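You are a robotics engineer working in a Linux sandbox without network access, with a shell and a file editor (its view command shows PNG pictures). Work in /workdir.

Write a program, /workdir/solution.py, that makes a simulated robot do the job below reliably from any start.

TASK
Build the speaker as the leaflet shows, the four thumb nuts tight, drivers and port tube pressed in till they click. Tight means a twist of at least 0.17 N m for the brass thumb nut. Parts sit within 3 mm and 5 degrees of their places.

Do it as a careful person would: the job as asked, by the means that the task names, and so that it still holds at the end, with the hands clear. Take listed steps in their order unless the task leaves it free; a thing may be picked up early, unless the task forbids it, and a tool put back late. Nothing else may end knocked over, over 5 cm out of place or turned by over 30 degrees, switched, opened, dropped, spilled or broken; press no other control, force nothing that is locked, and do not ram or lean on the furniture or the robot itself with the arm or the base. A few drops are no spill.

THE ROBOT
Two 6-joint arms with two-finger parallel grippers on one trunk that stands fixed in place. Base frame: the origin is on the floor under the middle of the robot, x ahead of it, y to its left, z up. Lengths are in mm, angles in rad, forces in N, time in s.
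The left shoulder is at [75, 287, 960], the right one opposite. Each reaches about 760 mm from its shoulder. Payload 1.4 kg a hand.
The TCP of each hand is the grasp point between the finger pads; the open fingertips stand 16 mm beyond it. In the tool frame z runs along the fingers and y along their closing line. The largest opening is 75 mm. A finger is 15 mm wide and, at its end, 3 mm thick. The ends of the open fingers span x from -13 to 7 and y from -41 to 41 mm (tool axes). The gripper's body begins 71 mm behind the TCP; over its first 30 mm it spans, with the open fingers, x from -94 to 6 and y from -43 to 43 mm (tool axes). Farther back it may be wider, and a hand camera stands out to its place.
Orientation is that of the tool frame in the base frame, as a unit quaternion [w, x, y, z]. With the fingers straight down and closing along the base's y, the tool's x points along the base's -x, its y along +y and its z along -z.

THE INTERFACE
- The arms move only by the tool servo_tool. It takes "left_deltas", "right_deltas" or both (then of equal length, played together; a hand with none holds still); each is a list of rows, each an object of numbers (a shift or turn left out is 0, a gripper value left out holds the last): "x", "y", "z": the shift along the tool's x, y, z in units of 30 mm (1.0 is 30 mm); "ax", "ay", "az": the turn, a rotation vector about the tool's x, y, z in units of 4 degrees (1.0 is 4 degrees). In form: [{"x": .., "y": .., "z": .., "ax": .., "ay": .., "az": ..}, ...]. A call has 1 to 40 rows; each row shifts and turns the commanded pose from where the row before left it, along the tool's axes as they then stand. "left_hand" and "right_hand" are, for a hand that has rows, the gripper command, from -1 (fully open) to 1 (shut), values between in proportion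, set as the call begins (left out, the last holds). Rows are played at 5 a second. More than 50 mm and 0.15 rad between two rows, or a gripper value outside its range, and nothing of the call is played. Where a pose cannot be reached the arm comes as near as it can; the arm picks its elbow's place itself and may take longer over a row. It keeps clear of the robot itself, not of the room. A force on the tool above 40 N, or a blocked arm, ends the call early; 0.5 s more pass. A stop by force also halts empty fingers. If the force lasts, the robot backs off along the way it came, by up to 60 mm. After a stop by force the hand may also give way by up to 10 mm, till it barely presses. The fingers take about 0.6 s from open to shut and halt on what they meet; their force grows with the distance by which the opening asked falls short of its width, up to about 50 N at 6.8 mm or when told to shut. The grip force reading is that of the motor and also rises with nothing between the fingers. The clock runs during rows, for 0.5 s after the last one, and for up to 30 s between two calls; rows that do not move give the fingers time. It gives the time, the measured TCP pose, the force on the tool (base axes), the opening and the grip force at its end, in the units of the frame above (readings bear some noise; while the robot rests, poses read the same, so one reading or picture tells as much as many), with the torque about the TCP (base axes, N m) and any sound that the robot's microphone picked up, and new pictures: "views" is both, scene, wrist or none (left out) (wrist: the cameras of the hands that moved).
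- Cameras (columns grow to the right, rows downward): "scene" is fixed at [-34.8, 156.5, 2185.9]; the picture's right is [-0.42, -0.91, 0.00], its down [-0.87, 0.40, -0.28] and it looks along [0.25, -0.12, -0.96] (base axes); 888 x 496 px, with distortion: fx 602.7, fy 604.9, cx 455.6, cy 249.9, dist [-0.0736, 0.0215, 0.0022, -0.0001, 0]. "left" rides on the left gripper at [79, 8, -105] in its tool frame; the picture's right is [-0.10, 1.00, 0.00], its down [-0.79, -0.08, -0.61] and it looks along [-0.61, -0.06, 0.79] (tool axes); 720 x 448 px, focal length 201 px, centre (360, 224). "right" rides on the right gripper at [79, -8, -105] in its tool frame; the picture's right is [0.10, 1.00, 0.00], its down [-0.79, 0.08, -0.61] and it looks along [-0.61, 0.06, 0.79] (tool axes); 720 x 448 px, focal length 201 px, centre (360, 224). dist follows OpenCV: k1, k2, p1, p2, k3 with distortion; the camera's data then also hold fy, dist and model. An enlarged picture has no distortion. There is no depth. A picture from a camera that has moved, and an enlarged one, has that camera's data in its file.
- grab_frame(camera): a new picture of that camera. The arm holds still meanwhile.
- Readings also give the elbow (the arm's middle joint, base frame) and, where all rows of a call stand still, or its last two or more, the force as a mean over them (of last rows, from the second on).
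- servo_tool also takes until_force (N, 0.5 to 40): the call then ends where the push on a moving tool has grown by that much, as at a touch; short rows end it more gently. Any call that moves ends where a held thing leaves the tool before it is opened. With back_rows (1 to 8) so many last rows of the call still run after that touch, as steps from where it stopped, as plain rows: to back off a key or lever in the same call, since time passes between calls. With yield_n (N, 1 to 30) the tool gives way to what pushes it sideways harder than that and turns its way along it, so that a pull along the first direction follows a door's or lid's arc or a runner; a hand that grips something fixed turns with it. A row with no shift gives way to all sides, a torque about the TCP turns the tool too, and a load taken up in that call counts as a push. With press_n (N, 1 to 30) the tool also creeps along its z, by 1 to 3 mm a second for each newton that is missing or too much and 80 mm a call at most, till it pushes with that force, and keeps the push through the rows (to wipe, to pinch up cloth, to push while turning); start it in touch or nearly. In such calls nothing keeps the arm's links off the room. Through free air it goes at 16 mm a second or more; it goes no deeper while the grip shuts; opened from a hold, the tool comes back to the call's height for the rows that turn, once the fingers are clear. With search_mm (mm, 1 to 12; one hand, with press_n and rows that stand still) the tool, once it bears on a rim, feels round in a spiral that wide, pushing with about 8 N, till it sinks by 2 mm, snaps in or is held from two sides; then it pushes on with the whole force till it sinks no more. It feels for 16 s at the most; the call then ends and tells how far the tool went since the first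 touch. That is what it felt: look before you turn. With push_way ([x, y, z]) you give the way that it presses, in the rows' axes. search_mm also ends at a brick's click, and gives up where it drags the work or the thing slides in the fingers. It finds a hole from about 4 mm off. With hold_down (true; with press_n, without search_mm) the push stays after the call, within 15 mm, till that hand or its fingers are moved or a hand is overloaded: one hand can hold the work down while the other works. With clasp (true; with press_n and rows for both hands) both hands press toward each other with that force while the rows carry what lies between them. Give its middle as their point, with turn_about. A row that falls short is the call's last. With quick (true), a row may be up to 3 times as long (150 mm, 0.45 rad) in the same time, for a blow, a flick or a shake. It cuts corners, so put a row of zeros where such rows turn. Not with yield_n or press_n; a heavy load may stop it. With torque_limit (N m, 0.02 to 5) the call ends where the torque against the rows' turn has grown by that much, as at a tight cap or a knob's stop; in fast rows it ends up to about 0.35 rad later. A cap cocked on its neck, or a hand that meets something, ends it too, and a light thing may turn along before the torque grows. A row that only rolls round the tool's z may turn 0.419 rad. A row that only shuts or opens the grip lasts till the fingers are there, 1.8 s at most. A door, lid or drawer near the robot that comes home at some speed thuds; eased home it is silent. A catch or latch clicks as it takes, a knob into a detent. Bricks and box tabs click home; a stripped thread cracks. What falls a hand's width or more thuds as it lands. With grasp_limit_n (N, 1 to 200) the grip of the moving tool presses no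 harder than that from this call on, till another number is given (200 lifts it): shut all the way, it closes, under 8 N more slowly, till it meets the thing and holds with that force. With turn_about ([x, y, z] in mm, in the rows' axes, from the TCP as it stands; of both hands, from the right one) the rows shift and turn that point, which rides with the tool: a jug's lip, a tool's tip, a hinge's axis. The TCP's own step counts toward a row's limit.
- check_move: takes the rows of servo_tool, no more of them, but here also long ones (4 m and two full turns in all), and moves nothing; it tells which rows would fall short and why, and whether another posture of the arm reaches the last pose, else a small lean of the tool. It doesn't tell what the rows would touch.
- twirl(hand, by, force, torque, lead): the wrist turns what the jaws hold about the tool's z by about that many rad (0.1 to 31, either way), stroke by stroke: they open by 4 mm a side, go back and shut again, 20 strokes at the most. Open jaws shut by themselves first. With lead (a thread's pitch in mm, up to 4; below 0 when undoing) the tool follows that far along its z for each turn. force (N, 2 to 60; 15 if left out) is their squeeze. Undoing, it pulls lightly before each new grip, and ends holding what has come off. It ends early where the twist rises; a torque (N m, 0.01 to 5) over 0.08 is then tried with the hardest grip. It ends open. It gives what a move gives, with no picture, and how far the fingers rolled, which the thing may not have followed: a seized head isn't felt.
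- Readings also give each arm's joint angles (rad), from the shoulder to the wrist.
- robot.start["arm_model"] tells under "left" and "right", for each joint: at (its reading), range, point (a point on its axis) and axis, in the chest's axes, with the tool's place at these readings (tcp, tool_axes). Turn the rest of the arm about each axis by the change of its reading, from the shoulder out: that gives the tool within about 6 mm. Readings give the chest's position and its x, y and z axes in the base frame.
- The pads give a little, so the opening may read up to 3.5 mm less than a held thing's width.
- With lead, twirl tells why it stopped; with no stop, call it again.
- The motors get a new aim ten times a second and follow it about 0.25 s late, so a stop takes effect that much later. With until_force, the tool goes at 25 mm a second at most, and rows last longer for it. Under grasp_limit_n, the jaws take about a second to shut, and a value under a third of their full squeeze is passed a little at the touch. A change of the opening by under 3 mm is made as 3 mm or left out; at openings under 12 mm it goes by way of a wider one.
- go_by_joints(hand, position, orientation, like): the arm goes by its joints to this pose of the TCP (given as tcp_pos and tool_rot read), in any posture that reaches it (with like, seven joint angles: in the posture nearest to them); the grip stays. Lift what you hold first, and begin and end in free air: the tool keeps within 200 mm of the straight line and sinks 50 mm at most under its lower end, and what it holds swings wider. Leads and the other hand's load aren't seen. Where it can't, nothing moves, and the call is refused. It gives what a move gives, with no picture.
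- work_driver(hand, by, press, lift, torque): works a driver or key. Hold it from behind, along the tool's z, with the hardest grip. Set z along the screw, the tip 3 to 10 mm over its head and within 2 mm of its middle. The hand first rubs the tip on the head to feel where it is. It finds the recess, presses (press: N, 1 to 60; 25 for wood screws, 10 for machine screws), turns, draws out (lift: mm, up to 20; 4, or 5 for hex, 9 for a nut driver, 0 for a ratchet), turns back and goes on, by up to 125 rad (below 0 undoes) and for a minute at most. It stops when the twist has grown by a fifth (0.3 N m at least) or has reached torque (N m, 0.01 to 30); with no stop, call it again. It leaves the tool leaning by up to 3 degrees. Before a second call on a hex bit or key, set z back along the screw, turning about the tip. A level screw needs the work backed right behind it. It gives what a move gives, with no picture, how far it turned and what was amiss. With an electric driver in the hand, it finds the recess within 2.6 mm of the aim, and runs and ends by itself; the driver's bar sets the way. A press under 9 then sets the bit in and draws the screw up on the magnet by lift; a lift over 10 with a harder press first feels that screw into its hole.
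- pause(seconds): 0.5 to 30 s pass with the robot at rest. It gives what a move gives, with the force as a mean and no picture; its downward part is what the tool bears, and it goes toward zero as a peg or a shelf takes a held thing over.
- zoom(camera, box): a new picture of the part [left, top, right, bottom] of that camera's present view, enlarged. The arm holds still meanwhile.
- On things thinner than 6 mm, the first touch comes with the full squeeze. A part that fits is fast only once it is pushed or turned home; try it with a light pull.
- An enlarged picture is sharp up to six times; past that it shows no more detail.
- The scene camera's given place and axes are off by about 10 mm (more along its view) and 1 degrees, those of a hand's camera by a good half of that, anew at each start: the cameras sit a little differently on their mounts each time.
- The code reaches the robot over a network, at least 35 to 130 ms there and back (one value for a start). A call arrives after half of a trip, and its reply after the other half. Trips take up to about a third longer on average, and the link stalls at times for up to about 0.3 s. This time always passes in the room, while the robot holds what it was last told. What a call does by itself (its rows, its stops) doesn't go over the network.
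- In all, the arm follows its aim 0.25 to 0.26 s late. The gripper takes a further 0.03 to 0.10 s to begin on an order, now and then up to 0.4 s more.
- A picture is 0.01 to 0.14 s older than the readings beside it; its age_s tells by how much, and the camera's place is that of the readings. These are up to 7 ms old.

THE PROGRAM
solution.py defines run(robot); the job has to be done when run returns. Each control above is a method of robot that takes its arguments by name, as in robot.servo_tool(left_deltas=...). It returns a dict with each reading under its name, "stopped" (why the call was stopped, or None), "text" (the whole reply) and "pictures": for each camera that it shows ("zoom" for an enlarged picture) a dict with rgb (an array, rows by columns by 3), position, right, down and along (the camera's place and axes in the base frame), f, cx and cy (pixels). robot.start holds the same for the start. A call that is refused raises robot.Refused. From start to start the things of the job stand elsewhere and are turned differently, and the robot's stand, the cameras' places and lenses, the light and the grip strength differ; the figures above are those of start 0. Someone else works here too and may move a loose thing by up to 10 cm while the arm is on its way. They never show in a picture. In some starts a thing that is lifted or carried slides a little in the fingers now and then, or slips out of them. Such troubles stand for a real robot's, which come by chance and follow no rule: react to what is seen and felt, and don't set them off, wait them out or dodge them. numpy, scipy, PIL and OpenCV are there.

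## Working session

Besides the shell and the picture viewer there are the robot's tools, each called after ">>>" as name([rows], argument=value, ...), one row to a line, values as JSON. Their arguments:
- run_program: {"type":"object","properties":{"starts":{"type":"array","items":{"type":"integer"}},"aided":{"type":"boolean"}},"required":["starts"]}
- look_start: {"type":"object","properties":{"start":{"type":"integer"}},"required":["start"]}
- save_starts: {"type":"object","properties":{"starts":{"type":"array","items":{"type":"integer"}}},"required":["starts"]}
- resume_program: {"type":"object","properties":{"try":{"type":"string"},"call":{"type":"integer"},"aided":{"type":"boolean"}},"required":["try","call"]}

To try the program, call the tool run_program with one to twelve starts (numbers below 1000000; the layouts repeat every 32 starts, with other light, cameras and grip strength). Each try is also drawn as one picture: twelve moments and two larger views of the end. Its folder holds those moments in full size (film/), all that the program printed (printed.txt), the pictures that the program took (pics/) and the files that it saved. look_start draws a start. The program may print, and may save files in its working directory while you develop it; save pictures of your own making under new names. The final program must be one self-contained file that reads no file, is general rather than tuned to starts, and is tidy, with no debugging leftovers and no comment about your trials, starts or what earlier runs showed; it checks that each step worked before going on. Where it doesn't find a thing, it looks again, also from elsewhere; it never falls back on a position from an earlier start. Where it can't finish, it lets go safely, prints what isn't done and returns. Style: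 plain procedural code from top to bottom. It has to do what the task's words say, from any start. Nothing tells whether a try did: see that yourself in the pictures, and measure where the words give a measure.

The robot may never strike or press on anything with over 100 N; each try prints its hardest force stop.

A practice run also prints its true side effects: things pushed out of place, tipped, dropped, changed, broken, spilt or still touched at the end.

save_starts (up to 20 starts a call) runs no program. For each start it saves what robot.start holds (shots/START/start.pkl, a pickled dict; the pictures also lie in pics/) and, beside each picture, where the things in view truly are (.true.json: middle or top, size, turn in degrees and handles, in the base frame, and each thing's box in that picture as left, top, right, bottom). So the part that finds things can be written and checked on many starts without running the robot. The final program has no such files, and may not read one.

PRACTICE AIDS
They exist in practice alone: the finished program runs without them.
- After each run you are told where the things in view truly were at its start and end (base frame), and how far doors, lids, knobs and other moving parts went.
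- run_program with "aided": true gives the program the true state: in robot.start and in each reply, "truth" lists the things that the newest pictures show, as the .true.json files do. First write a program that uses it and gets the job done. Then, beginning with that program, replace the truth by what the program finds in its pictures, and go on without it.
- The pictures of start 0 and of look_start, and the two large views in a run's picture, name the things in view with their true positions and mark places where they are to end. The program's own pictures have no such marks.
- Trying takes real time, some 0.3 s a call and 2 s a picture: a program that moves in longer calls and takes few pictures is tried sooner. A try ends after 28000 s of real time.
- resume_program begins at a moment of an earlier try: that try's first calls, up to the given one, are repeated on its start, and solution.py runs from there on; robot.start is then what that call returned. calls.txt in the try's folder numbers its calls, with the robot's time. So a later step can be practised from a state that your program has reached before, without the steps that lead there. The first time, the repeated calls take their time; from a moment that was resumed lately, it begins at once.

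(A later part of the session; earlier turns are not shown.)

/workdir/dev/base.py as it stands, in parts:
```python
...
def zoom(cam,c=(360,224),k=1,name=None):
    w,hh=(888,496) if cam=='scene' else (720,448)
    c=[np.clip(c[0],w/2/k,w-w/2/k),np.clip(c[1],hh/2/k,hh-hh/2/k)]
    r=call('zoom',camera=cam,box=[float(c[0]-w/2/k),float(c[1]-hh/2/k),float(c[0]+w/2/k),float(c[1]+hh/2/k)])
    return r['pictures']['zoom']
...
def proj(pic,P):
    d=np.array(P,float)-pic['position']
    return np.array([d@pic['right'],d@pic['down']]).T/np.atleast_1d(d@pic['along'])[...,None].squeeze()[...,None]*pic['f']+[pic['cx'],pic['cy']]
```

View /workdir/dev/b.png

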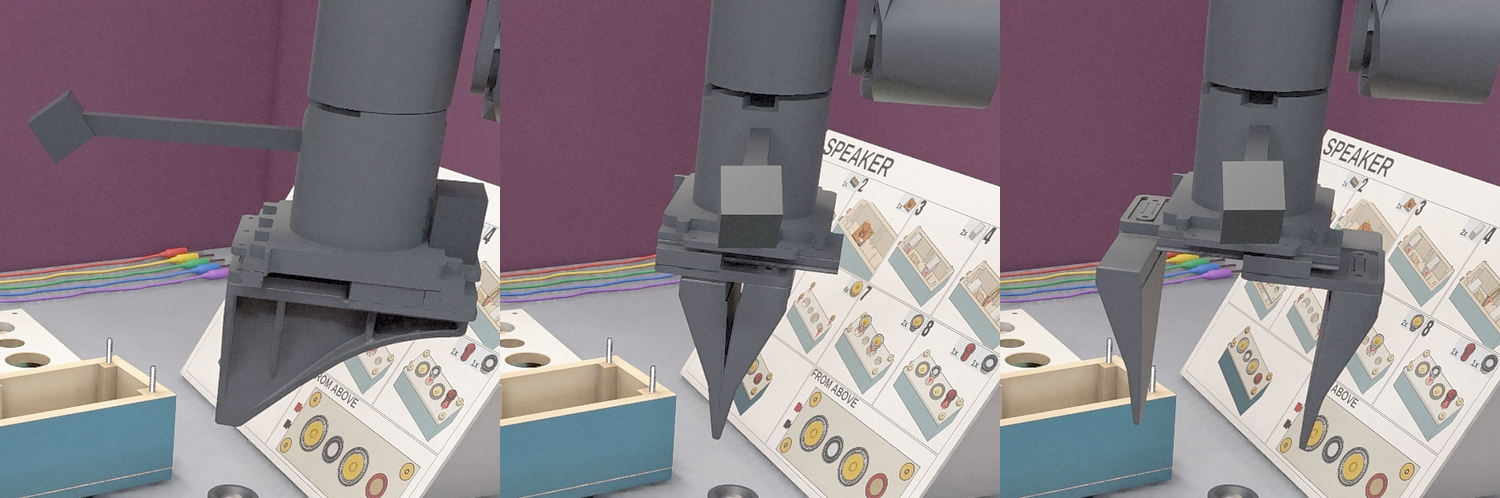

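View /workdir/dev/a.png

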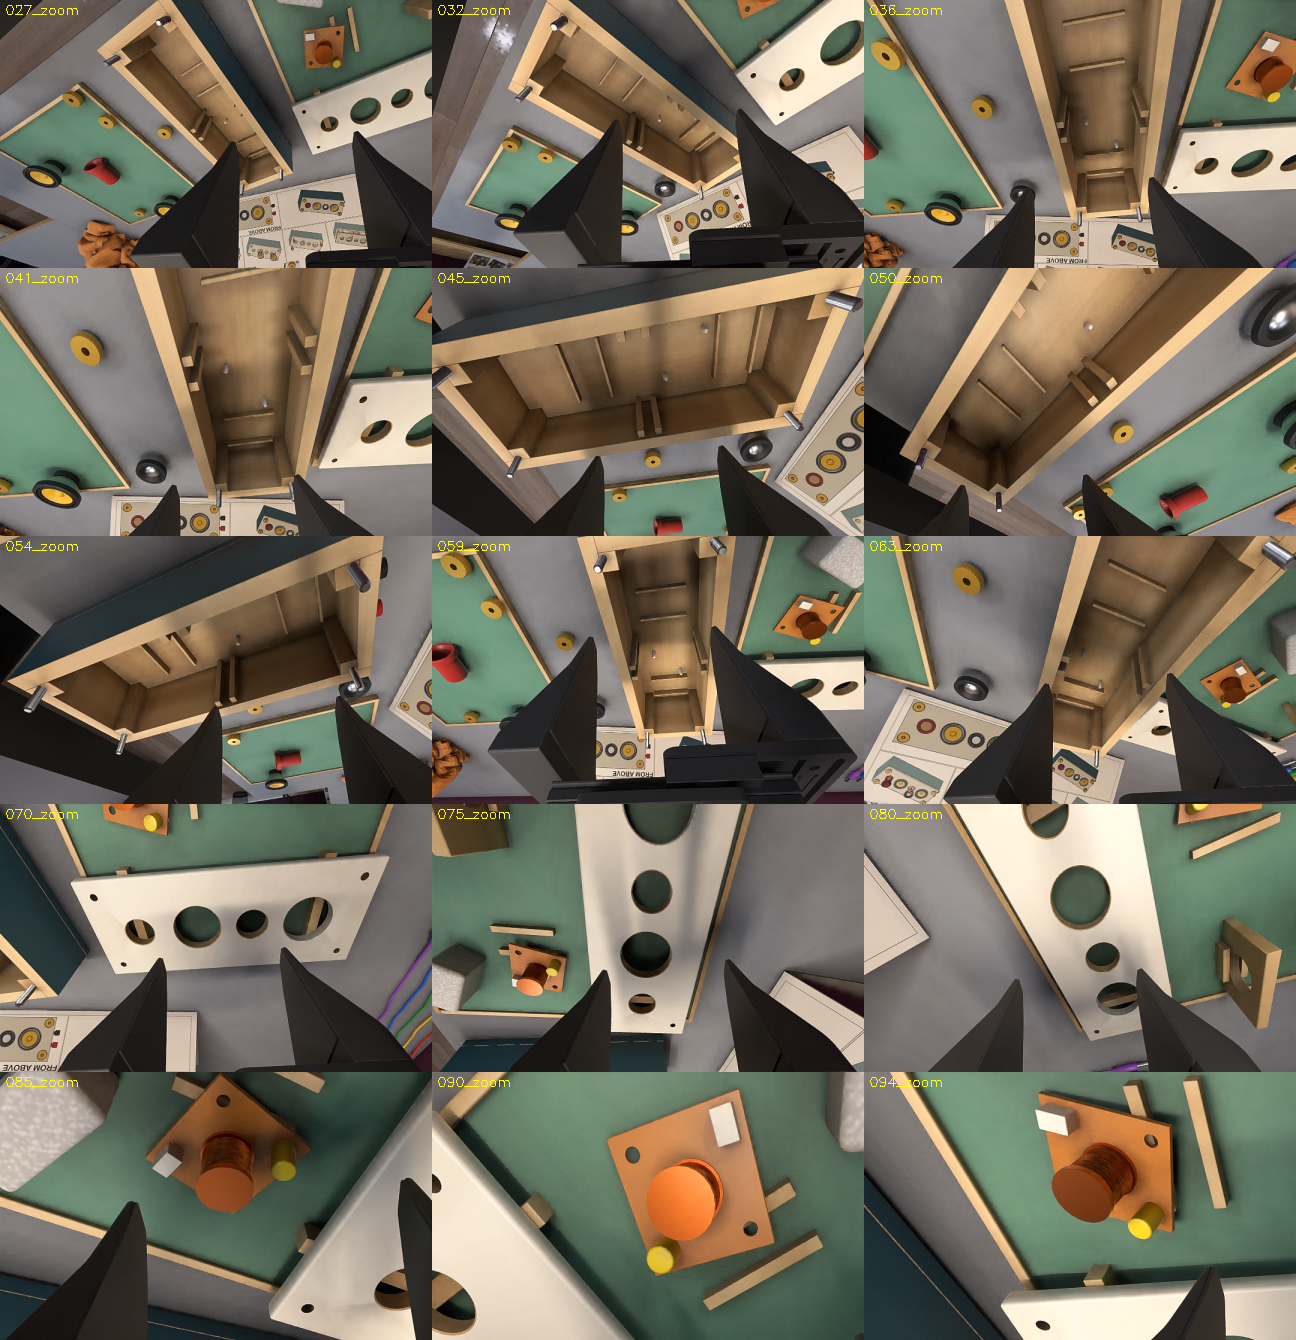

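```bash
cd /workdir; cat > dev/tools.py <<'E'
import numpy as np, cv2, json, pickle, glob
from scipy.spatial.transform import Rotation as Rot
np.set_printoptions(precision=2, suppress=True, linewidth=200)
def load(f):
    d=json.load(open(f[:-4]+'.json'))
    d={k:(np.array(v,float) if isinstance(v,list) else v) for k,v in d.items()}
    d['rgb']=cv2.imread(f)[:,:,::-1].copy(); return d
def camRt(p):
    R=np.array([p['right'],p['down'],p['along']]).T
    u,s,vt=np.linalg.svd(R); return u@vt,p['position']
def project(p,P,R=None,t=None):
    if R is None:R,t=camRt(p)
    d=(np.array(P,float)-t)@R
    return d[...,:2]/d[...,2:]*p['f']+[p['cx'],p['cy']]
def rectify(p,o,u,v,ur,vr,s,R=None,t=None,grid=10,gamma=1):
    U,V=np.meshgrid(np.arange(ur[0],ur[1],1/s),np.arange(vr[1],vr[0],-1/s))
    P=np.array(o)+U[...,None]*np.array(u)+V[...,None]*np.array(v)
    q=project(p,P,R,t).astype('float32')
    im=cv2.remap(p['rgb'][:,:,::-1],q[...,0],q[...,1],cv2.INTER_CUBIC)
    im=(255*(im/255.)**gamma).astype('uint8').copy()
    if grid:
        ov=im.copy()
        for a in range(int(np.ceil(ur[0]/grid))*grid,int(ur[1]),grid):
            x=int(round((a-ur[0])*s)); cv2.line(ov,(x,0),(x,im.shape[0]),(0,255,255),1); cv2.putText(im,str(a),(x+1,10),0,0.33,(0,255,0),1); cv2.putText(ov,str(a),(x+1,10),0,0.33,(0,255,0),1)
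        for b in range(int(np.ceil(vr[0]/grid))*grid,int(vr[1]),grid):
            y=int(round((vr[1]-b)*s)); cv2.line(ov,(0,y),(im.shape[1],y),(0,255,255),1); cv2.putText(im,str(b),(0,y-2),0,0.33,(0,255,0),1); cv2.putText(ov,str(b),(0,y-2),0,0.33,(0,255,0),1)
        im=cv2.addWeighted(im,0.7,ov,0.3,0)
    return im
E
python3 - <<'E'
import sys; sys.path.insert(0,'dev')
from tools import *
D='runs/009_start21/pics/'
def ori(yaw): return Rot.from_euler('z',yaw,degrees=True).as_matrix()@np.diag([-1.,1,-1])
o=np.array([300,-520,1000.])
R=ori(-34); a=rectify(load(D+'009_zoom.png'),o,R[:,0],-R[:,2],(-115,110),(-35,140),3.5,gamma=0.5)
R=ori(56); b=rectify(load(D+'014_zoom.png'),o+R[:,0]*5,R[:,1],-R[:,2],(-60,60),(-35,140),3.5,gamma=0.5)
c=rectify(load(D+'018_zoom.png'),o+R[:,0]*5,R[:,1],-R[:,2],(-80,80),(-35,140),3.5,gamma=0.5)
cv2.imwrite('dev/a.png',np.hstack([a,b,c]))
E
```

```text
(no output)
```

View /workdir/dev/a.png

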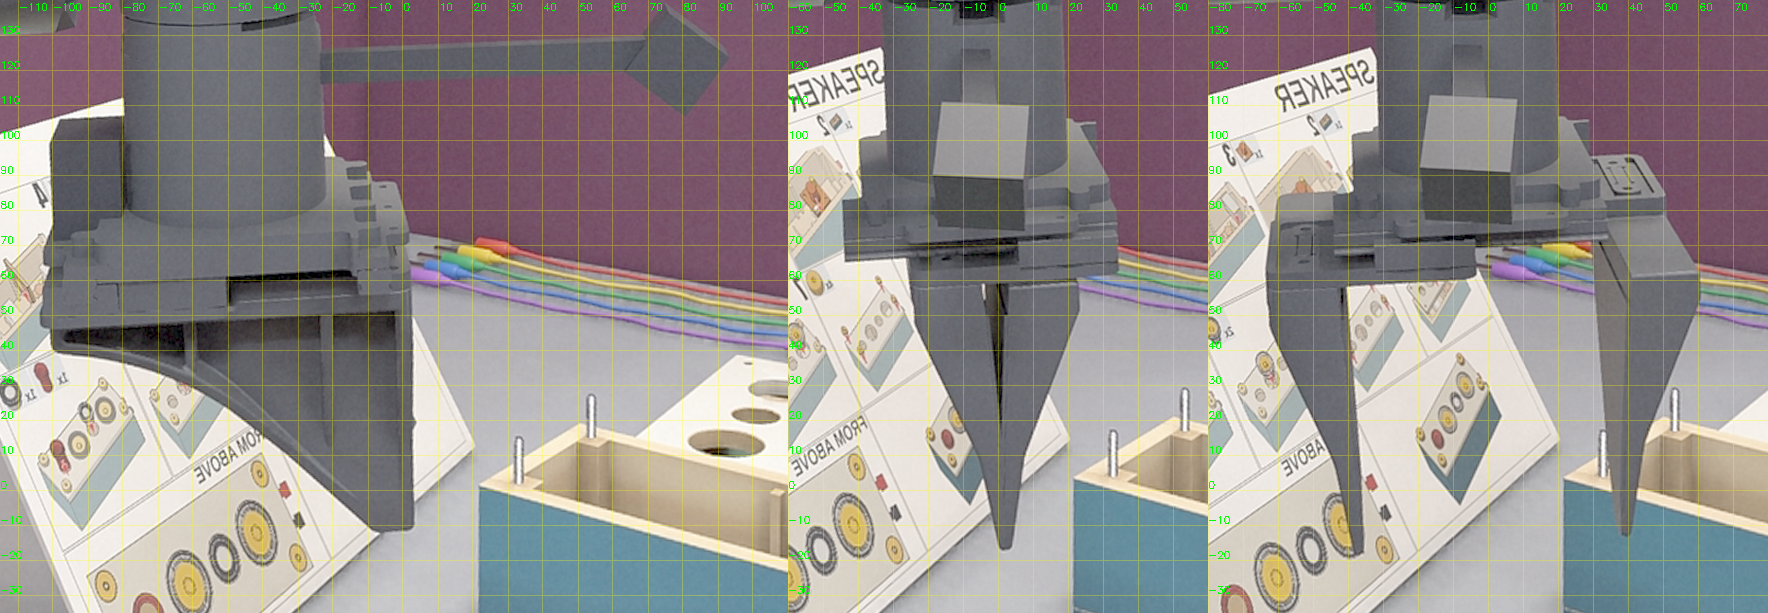

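```bash
cd /workdir
cat >> dev/tools.py <<'E'
from scipy.optimize import least_squares
from scipy import ndimage
def feats(p,sig=1.0):
    im=cv2.GaussianBlur(p['rgb'].astype('float32'),(0,0),sig)+12
    L=np.log(im); return dict(lum=L.mean(2),warm=L[...,0]-L[...,2],wood=L[...,0]*1.5-L[...,2]*1.0,R=L[...,0],dark=im.max(2)<70)
def seg(a,b,step=4,trim=2):
    a,b=np.array(a,float),np.array(b,float); n=max(2,int(np.linalg.norm(b-a)/step)); T=(b-a)/np.linalg.norm(b-a)
    s=np.linspace(trim,np.linalg.norm(b-a)-trim,n); return a+s[:,None]*T,np.tile(T,(n,1))
def rect(hx,hy,z,step=4,c=(0,0)):
    C=[(-hx,-hy),(hx,-hy),(hx,hy),(-hx,hy)]; S=[seg((C[i][0]+c[0],C[i][1]+c[1],z),(C[(i+1)%4][0]+c[0],C[(i+1)%4][1]+c[1],z),step) for i in range(4)]
    return np.vstack([s[0] for s in S]),np.vstack([s[1] for s in S])
def circ(c,r,n=24):
    a=np.arange(n)*2*np.pi/n; return np.array(c)+r*np.c_[np.cos(a),np.sin(a),0*a],np.c_[-np.sin(a),np.cos(a),0*a]
def samp(img,q): return ndimage.map_coordinates(img,[q[...,1]-.5,q[...,0]-.5],order=1,mode='nearest')
def edges(p,F,R,t,P,T,L):
    q=project(p,P,R,t); d=project(p,P+T*.5,R,t)-q; d/=np.linalg.norm(d,axis=1)[:,None]; n=np.c_[-d[:,1],d[:,0]]
    s=np.arange(-L-1,L+1.01,.5); pr=samp(F,q[:,None]+s[None,:,None]*n[:,None]); gr=pr[:,:-4]-pr[:,4:]; s=s[2:-2]
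    k=np.argmax(gr[:,1:-1]*np.exp(-.5*(s[1:-1]/L)**2),1)+1; i=np.arange(len(P)); a,b,c=gr[i,k-1],gr[i,k],gr[i,k+1]
    off=s[k]+np.clip(.5*(a-c)/np.minimum(a-2*b+c,-1e-9),-1,1)*.5
    ok=(q[:,0]>3)&(q[:,0]<717)&(q[:,1]>3)&(q[:,1]<445)&((P-t)@R[:,2]>20)
    return q+off[:,None]*n,n,np.where(ok,b,0)
E
cat > dev/fitcab.py <<'E'
from tools import *
import sys
def rz(a): return Rot.from_euler('z',a,degrees=True).as_matrix()
def fit_rim(p,R,t,ZR=0,coarse=True):
    f=feats(p); f2=feats(p,3)
    Po,To=rect(140,55,ZR); Pi,Ti=rect(130,45,ZR); m=(np.abs(Pi[:,0])<112)|(np.abs(Pi[:,1])<27); Pi,Ti=Pi[m],-Ti[m]
    P=np.vstack([Po,Pi]);T=np.vstack([To,Ti])
    F=f['wood']; best=[]
    gy,gx=np.gradient(f2['wood'])
    cands=[(R,t)]
    if coarse:
      for roll in np.arange(-6,6.1,1.5):
       for dz in (-12,0,12):
        R1=R@rz(roll); t1=t+[0,0,dz]
        q=project(p,P,R1,t1); d=project(p,P+T*.5,R1,t1)-q; d/=np.linalg.norm(d,axis=1)[:,None]; n=np.c_[-d[:,1],d[:,0]]
        A=np.array([(a,b,0) for a in np.arange(-8,8.1,.6) for b in np.arange(-8,8.1,.6)])
        Rs=R1@Rot.from_rotvec(np.radians(A)).as_matrix()
        dd=np.einsum('nj,kji->kni',P-t1,Rs); q=(dd[...,:2]/dd[...,2:]*p['f']+[p['cx'],p['cy']]).astype(int)
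        ok=(q[...,0]>=0)&(q[...,0]<720)&(q[...,1]>=0)&(q[...,1]<448); x=np.clip(q[...,0],0,719);y=np.clip(q[...,1],0,447)
        sc=(np.clip(-(gx[y,x]*n[:,0]+gy[y,x]*n[:,1]),-.02,.02)*ok).sum(1); k=sc.argmax(); best.append((sc[k],Rs[k],t1))
      best.sort(key=lambda b:-b[0]); cands=[b[1:] for b in best[:4]]
    out=[]
    for R,t in cands:
      for L in (10,8,6,4,3,2,2):
        e,n,w=edges(p,F,R,t,P,T,L); w=np.clip(w/.1,0,1)*~(samp(f['dark'].astype('float32'),e-n*4)>.5)
        res=lambda x: ((project(p,P,R@Rot.from_rotvec(x[:3]).as_matrix(),t+x[3:]*100)-e)*n).sum(1)*w
        r=least_squares(res,np.zeros(6),loss='cauchy',f_scale=L/5); R=R@Rot.from_rotvec(r.x[:3]).as_matrix(); t=t+r.x[3:]*100
      good=(w>.7)&(np.abs(r.fun)<1); out.append((good.sum(),R,t,np.std(r.fun[good]),r.fun[:len(Po)][good[:len(Po)]].mean(),r.fun[len(Po):][good[len(Po):]].mean()))
    return max(out,key=lambda o:o[0])
if __name__=='__main__':
    D='../runs/009_start21/pics/'
    Rc=rz(-178); tc=np.array([370,-79,820.])+Rc@[8,0,0]
    res={}
    for f in sorted(glob.glob(D+'*zoom.png'))[3:12]:
      for ff in (f[:-12]+'%03d_left.png'%(int(f[-12:-9])-1),f):
        p=load(ff); R,t=camRt(p); R0=Rc.T@R; t0=Rc.T@(t-tc)
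        n,R1,t1,s,a,b=fit_rim(p,R0,t0)
        print(ff[-12:],n,'%.2f %.2f %.2f'%(s,a,b),'drot',np.degrees(Rot.from_matrix(Rc@R1@R0.T@Rc.T).as_rotvec()),'dt',Rc@(t1-t0))
        res[ff]=(R1,t1)
    pickle.dump(res,open('cab21.pkl','wb'))
E
cd dev; time python3 fitcab.py
```

```text
026_left.png 187 0.25 -0.05 -0.64 drot [ 0.3  -4.21 -0.79] dt [ -6.23 -23.45  -8.81]
027_zoom.png 170 0.19 -0.07 -0.72 drot [-0.37 -4.26 -0.74] dt [ -6.55 -19.45  -9.93]
031_left.png 197 0.25 -0.08 -0.19 drot [-0.71 -4.03 -0.69] dt [-10.05 -20.65 -10.45]
032_zoom.png 177 0.32 -0.09 -0.70 drot [-1.19 -3.92 -0.74] dt [ -9.51 -18.52 -11.02]
035_left.png 154 0.30 -0.12 -0.66 drot [-2.25 -3.95 -0.62] dt [ -4.64 -14.01 -11.  ]
036_zoom.png 139 0.28 -0.08 -0.64 drot [-2.06 -3.96 -0.57] dt [ -5.19 -14.7  -10.68]
040_left.png 119 0.35 -0.09 -0.89 drot [-2.85 -4.42 -0.75] dt [ -7.21 -14.3   -9.26]
041_zoom.png 108 0.27 -0.08 nan drot [-1.74 -4.2  -0.77] dt [ -6.55 -17.83  -8.96]
044_left.png 202 0.32 -0.09 -0.60 drot [-1.43 -3.8  -0.38] dt [-14.64 -15.93  -6.29]
045_zoom.png 164 0.30 -0.04 nan drot [-1.46 -3.72 -0.41] dt [-14.23 -15.62  -6.12]
049_left.png 121 0.29 -0.08 -0.73 drot [-1.89 -3.41 -0.52] dt [-16.31 -12.22  -3.07]
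050_zoom.png 112 0.23 -0.06 nan drot [-1.83 -3.48 -0.5 ] dt [-16.45 -12.24  -2.59]
053_left.png 178 0.27 -0.09 -0.19 drot [ 3.33 -4.36 -0.57] dt [ -7.29 -22.08  12.71]
054_zoom.png 162 0.30 -0.07 -0.44 drot [ 5.78 -4.09 -0.74] dt [ -2.67 -26.55  21.84]
058_left.png 182 0.29 -0.09 -0.34 drot [-1.87 -4.04 -0.69] dt [ -6.54 -15.82 -13.41]
059_zoom.png 156 0.38 -0.22 -0.15 drot [-1.74 -4.36 -0.68] dt [-10.14 -16.31 -13.51]
062_left.png 147 0.38 0.04 -0.08 drot [-20.17  -4.94  -0.27] dt [-8.67 39.17  6.91]
063_zoom.png 129 0.34 -0.02 -0.02 drot [-19.52  -5.    -0.33] dt [16.13 38.08  7.26]/workdir/dev/fitcab.py:28: RuntimeWarning: Mean of empty slice.
  good=(w>.7)&(np.abs(r.fun)<1); out.append((good.sum(),R,t,np.std(r.fun[good]),r.fun[:len(Po)][good[:len(Po)]].mean(),r.fun[len(Po):][good[len(Po):]].mean()))
numpy/_core/_methods.py:144: RuntimeWarning: invalid value encountered in scalar divide
  ret = ret.dtype.type(ret / rcount)

real	0m11.137s
user	0m11.012s
sys	0m0.236s
```

```bash
cd /workdir/dev; sed -i 's/rect(130,45,ZR)/rect(131,46,ZR)/' fitcab.py; python3 fitcab.py 2>/dev/null | cut -c1-100; python3 - <<'E'
from tools import *
res=pickle.load(open('cab21.pkl','rb')); D='../runs/009_start21/pics/'
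ims=[]
for f,z in (('045_zoom',0),('032_zoom',0),('045_zoom',-71),('036_zoom',-71)):
    f=D+f+'.png'; ims.append(rectify(load(f),[0,0,z],[1,0,0],[0,1,0],(-160,150),(-62,62),4,*res[f],gamma=0.7))
cv2.imwrite('a.png',np.vstack(ims))
E
```

```text
026_left.png 181 0.24 -0.06 -0.77 drot [ 0.14 -4.26 -0.78] dt [ -6.44 -22.81  -9.4 ]
027_zoom.png 166 0.16 -0.05 nan drot [-0.33 -4.22 -0.76] dt [ -6.31 -19.6   -9.74]
031_left.png 192 0.27 -0.09 -0.56 drot [-0.58 -3.93 -0.74] dt [ -9.43 -20.9   -9.59]
032_zoom.png 156 0.21 -0.05 nan drot [-1.18 -3.91 -0.74] dt [ -9.48 -18.56 -11.08]
035_left.png 143 0.29 -0.10 -0.76 drot [-2.23 -3.97 -0.63] dt [ -4.83 -14.06 -11.11]
036_zoom.png 131 0.25 -0.03 -0.72 drot [-2.06 -3.96 -0.57] dt [ -5.17 -14.68 -10.72]
040_left.png 111 0.31 -0.06 -1.00 drot [-2.77 -4.41 -0.78] dt [ -7.14 -14.51  -9.33]
041_zoom.png 108 0.27 -0.02 nan drot [-1.76 -4.14 -0.78] dt [ -6.14 -17.71  -8.95]
044_left.png 187 0.32 -0.07 -0.94 drot [-1.41 -3.94 -0.35] dt [-15.37 -16.    -6.26]
045_zoom.png 125 0.35 -0.02 0.44 drot [-1.16 -3.97 -0.37] dt [ 12.19 -15.37  -5.12]
049_left.png 112 0.24 -0.06 nan drot [-1.77 -3.38 -0.53] dt [-16.16 -12.57  -2.87]
050_zoom.png 112 0.22 -0.03 nan drot [-1.93 -3.51 -0.48] dt [-16.67 -11.96  -2.81]
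053_left.png 173 0.31 -0.09 -0.55 drot [ 4.13 -4.47 -0.53] dt [ -6.57 -23.44  16.05]
054_zoom.png 135 0.25 -0.02 -0.30 drot [ 5.96 -4.   -0.77] dt [ -2.51 -27.01  22.23]
058_left.png 175 0.31 -0.09 -0.64 drot [-1.89 -4.07 -0.7 ] dt [ -6.61 -15.75 -13.46]
059_zoom.png 126 0.27 -0.04 -0.12 drot [-2.04 -3.34 -0.94] dt [ -9.63 -13.24  -6.43]
062_left.png 138 0.37 0.13 0.07 drot [-32.43  -5.33   0.22] dt [-1.59 75.48 -2.35]
063_zoom.png 144 0.43 -0.21 -0.29 drot [-23.91  -5.26  -0.22] dt [-22.83  50.44   6.36]
```

View /workdir/dev/a.png

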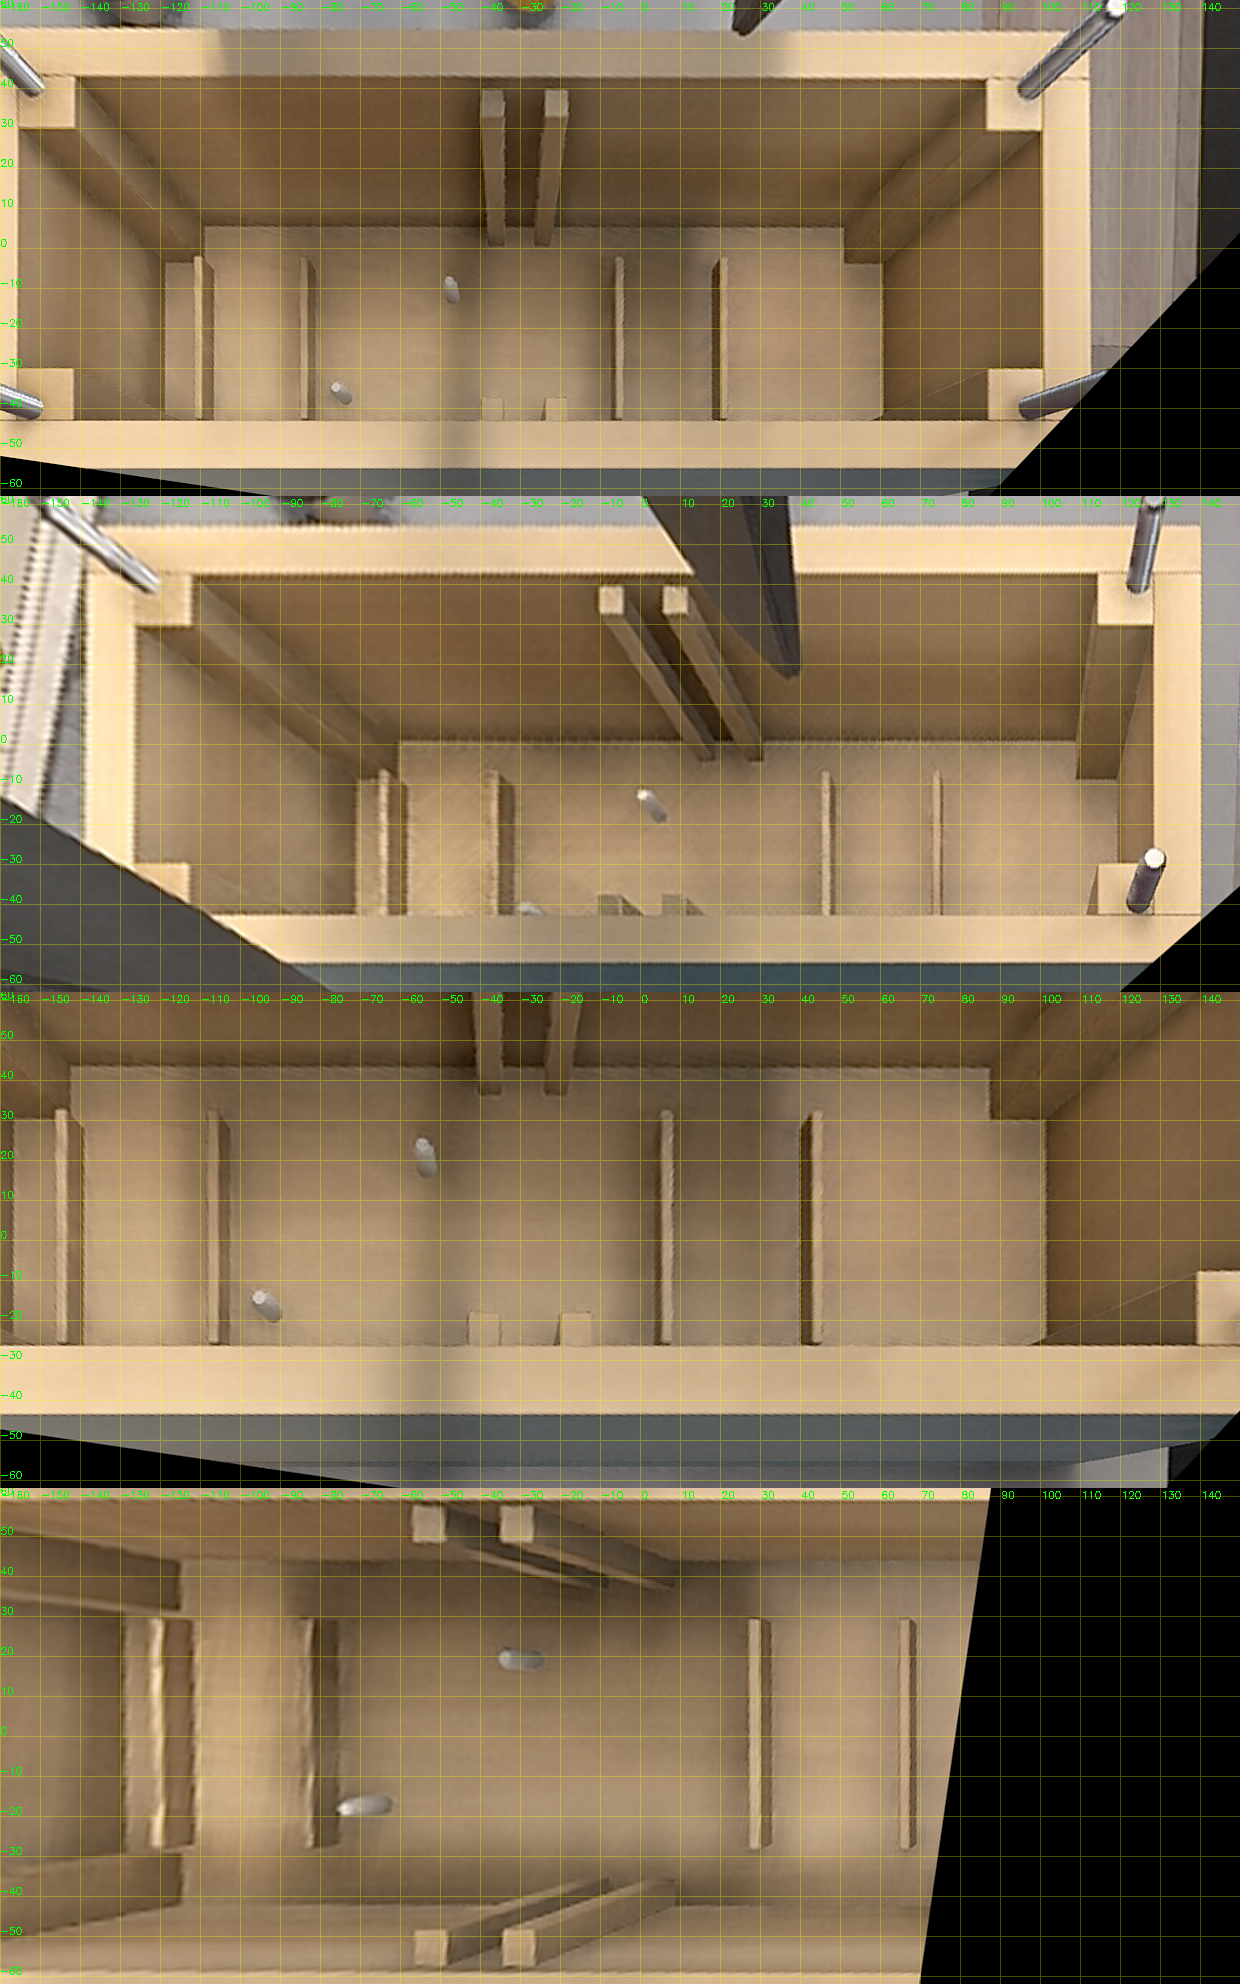

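```bash
cd /workdir/dev; python3 - <<'E'
s=open('fitcab.py').read()
s=s.replace("Pi,Ti=rect(131,46,ZR); m=(np.abs(Pi[:,0])<112)|(np.abs(Pi[:,1])<27); Pi,Ti=Pi[m],-Ti[m]",
"C=[(114,-43),(114,-30),(128,-30),(128,30),(114,30),(114,43)]; C=C+[(-x,-y) for x,y in C]; S=[seg(C[i]+(0,),C[i-1]+(0,)) for i in range(12)]; Pi=np.vstack([s[0] for s in S]); Ti=np.vstack([s[1] for s in S])")
open('fitcab.py','w').write(s)
E
python3 fitcab.py 2>/dev/null | cut -c1-100; python3 - <<'E'
from tools import *
import fitcab
res=pickle.load(open('cab21.pkl','rb')); D='../runs/009_start21/pics/'
ims=[]
for f,z in (('045_zoom',-72),('032_zoom',-72),('045_zoom',-64),('032_zoom',-64)):
    f=D+f+'.png'; ims.append(rectify(load(f),[0,0,z],[1,0,0],[0,1,0],(-135,80),(-28,48),6,*res[f],gamma=0.9,grid=5))
cv2.imwrite('a.png',np.vstack(ims))
E
```

```text
026_left.png 216 0.32 -0.03 -0.15 drot [ 0.4  -4.3  -0.76] dt [ -6.74 -23.95  -8.88]
027_zoom.png 210 0.31 -0.03 -0.29 drot [-0.27 -4.29 -0.72] dt [ -6.82 -19.94  -9.76]
031_left.png 221 0.38 0.00 0.21 drot [-0.77 -4.05 -0.64] dt [-10.22 -20.63 -11.1 ]
032_zoom.png 223 0.38 0.01 0.16 drot [-1.24 -4.   -0.68] dt [-10.08 -18.53 -11.7 ]
035_left.png 184 0.36 -0.04 -0.35 drot [-2.79 -4.   -0.63] dt [ -4.74 -11.95 -11.25]
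036_zoom.png 179 0.34 0.01 -0.07 drot [-2.35 -4.   -0.56] dt [ -5.64 -13.63 -10.81]
040_left.png 173 0.38 -0.05 -0.24 drot [-3.34 -4.42 -0.72] dt [ -6.77 -12.67  -9.43]
041_zoom.png 167 0.37 -0.02 -0.21 drot [-2.04 -4.08 -0.72] dt [ -5.54 -16.85  -8.81]
044_left.png 270 0.38 0.02 0.01 drot [-1.21 -3.72 -0.4 ] dt [-14.13 -16.5   -6.23]
045_zoom.png 239 0.37 0.05 0.07 drot [-1.35 -3.72 -0.4 ] dt [-14.26 -15.9   -6.03]
049_left.png 157 0.36 0.07 0.11 drot [-3.57 -3.91 -0.22] dt [-19.68  -7.38  -6.74]
050_zoom.png 155 0.36 0.02 0.00 drot [-3.09 -3.7  -0.38] dt [-18.53  -8.69  -5.32]
053_left.png 222 0.30 0.11 0.16 drot [-0.27 -4.21 -0.5 ] dt [-16.56 -16.86  -1.96]
054_zoom.png 224 0.35 0.06 0.09 drot [-0.31 -3.91 -0.67] dt [-13.5  -16.21  -1.32]
058_left.png 239 0.40 -0.05 -0.25 drot [-4.1  -4.09 -0.67] dt [ -6.69  -8.37 -13.88]
059_zoom.png 220 0.38 0.03 -0.01 drot [-2.61 -4.05 -0.72] dt [ -7.26 -13.28 -13.16]
062_left.png 209 0.41 -0.14 -0.31 drot [ 0.38 -4.08 -1.07] dt [ -6.17 -19.32 -12.03]
063_zoom.png 188 0.39 -0.13 -0.27 drot [-0.74 -4.07 -0.99] dt [ -6.18 -16.77  -9.73]
```

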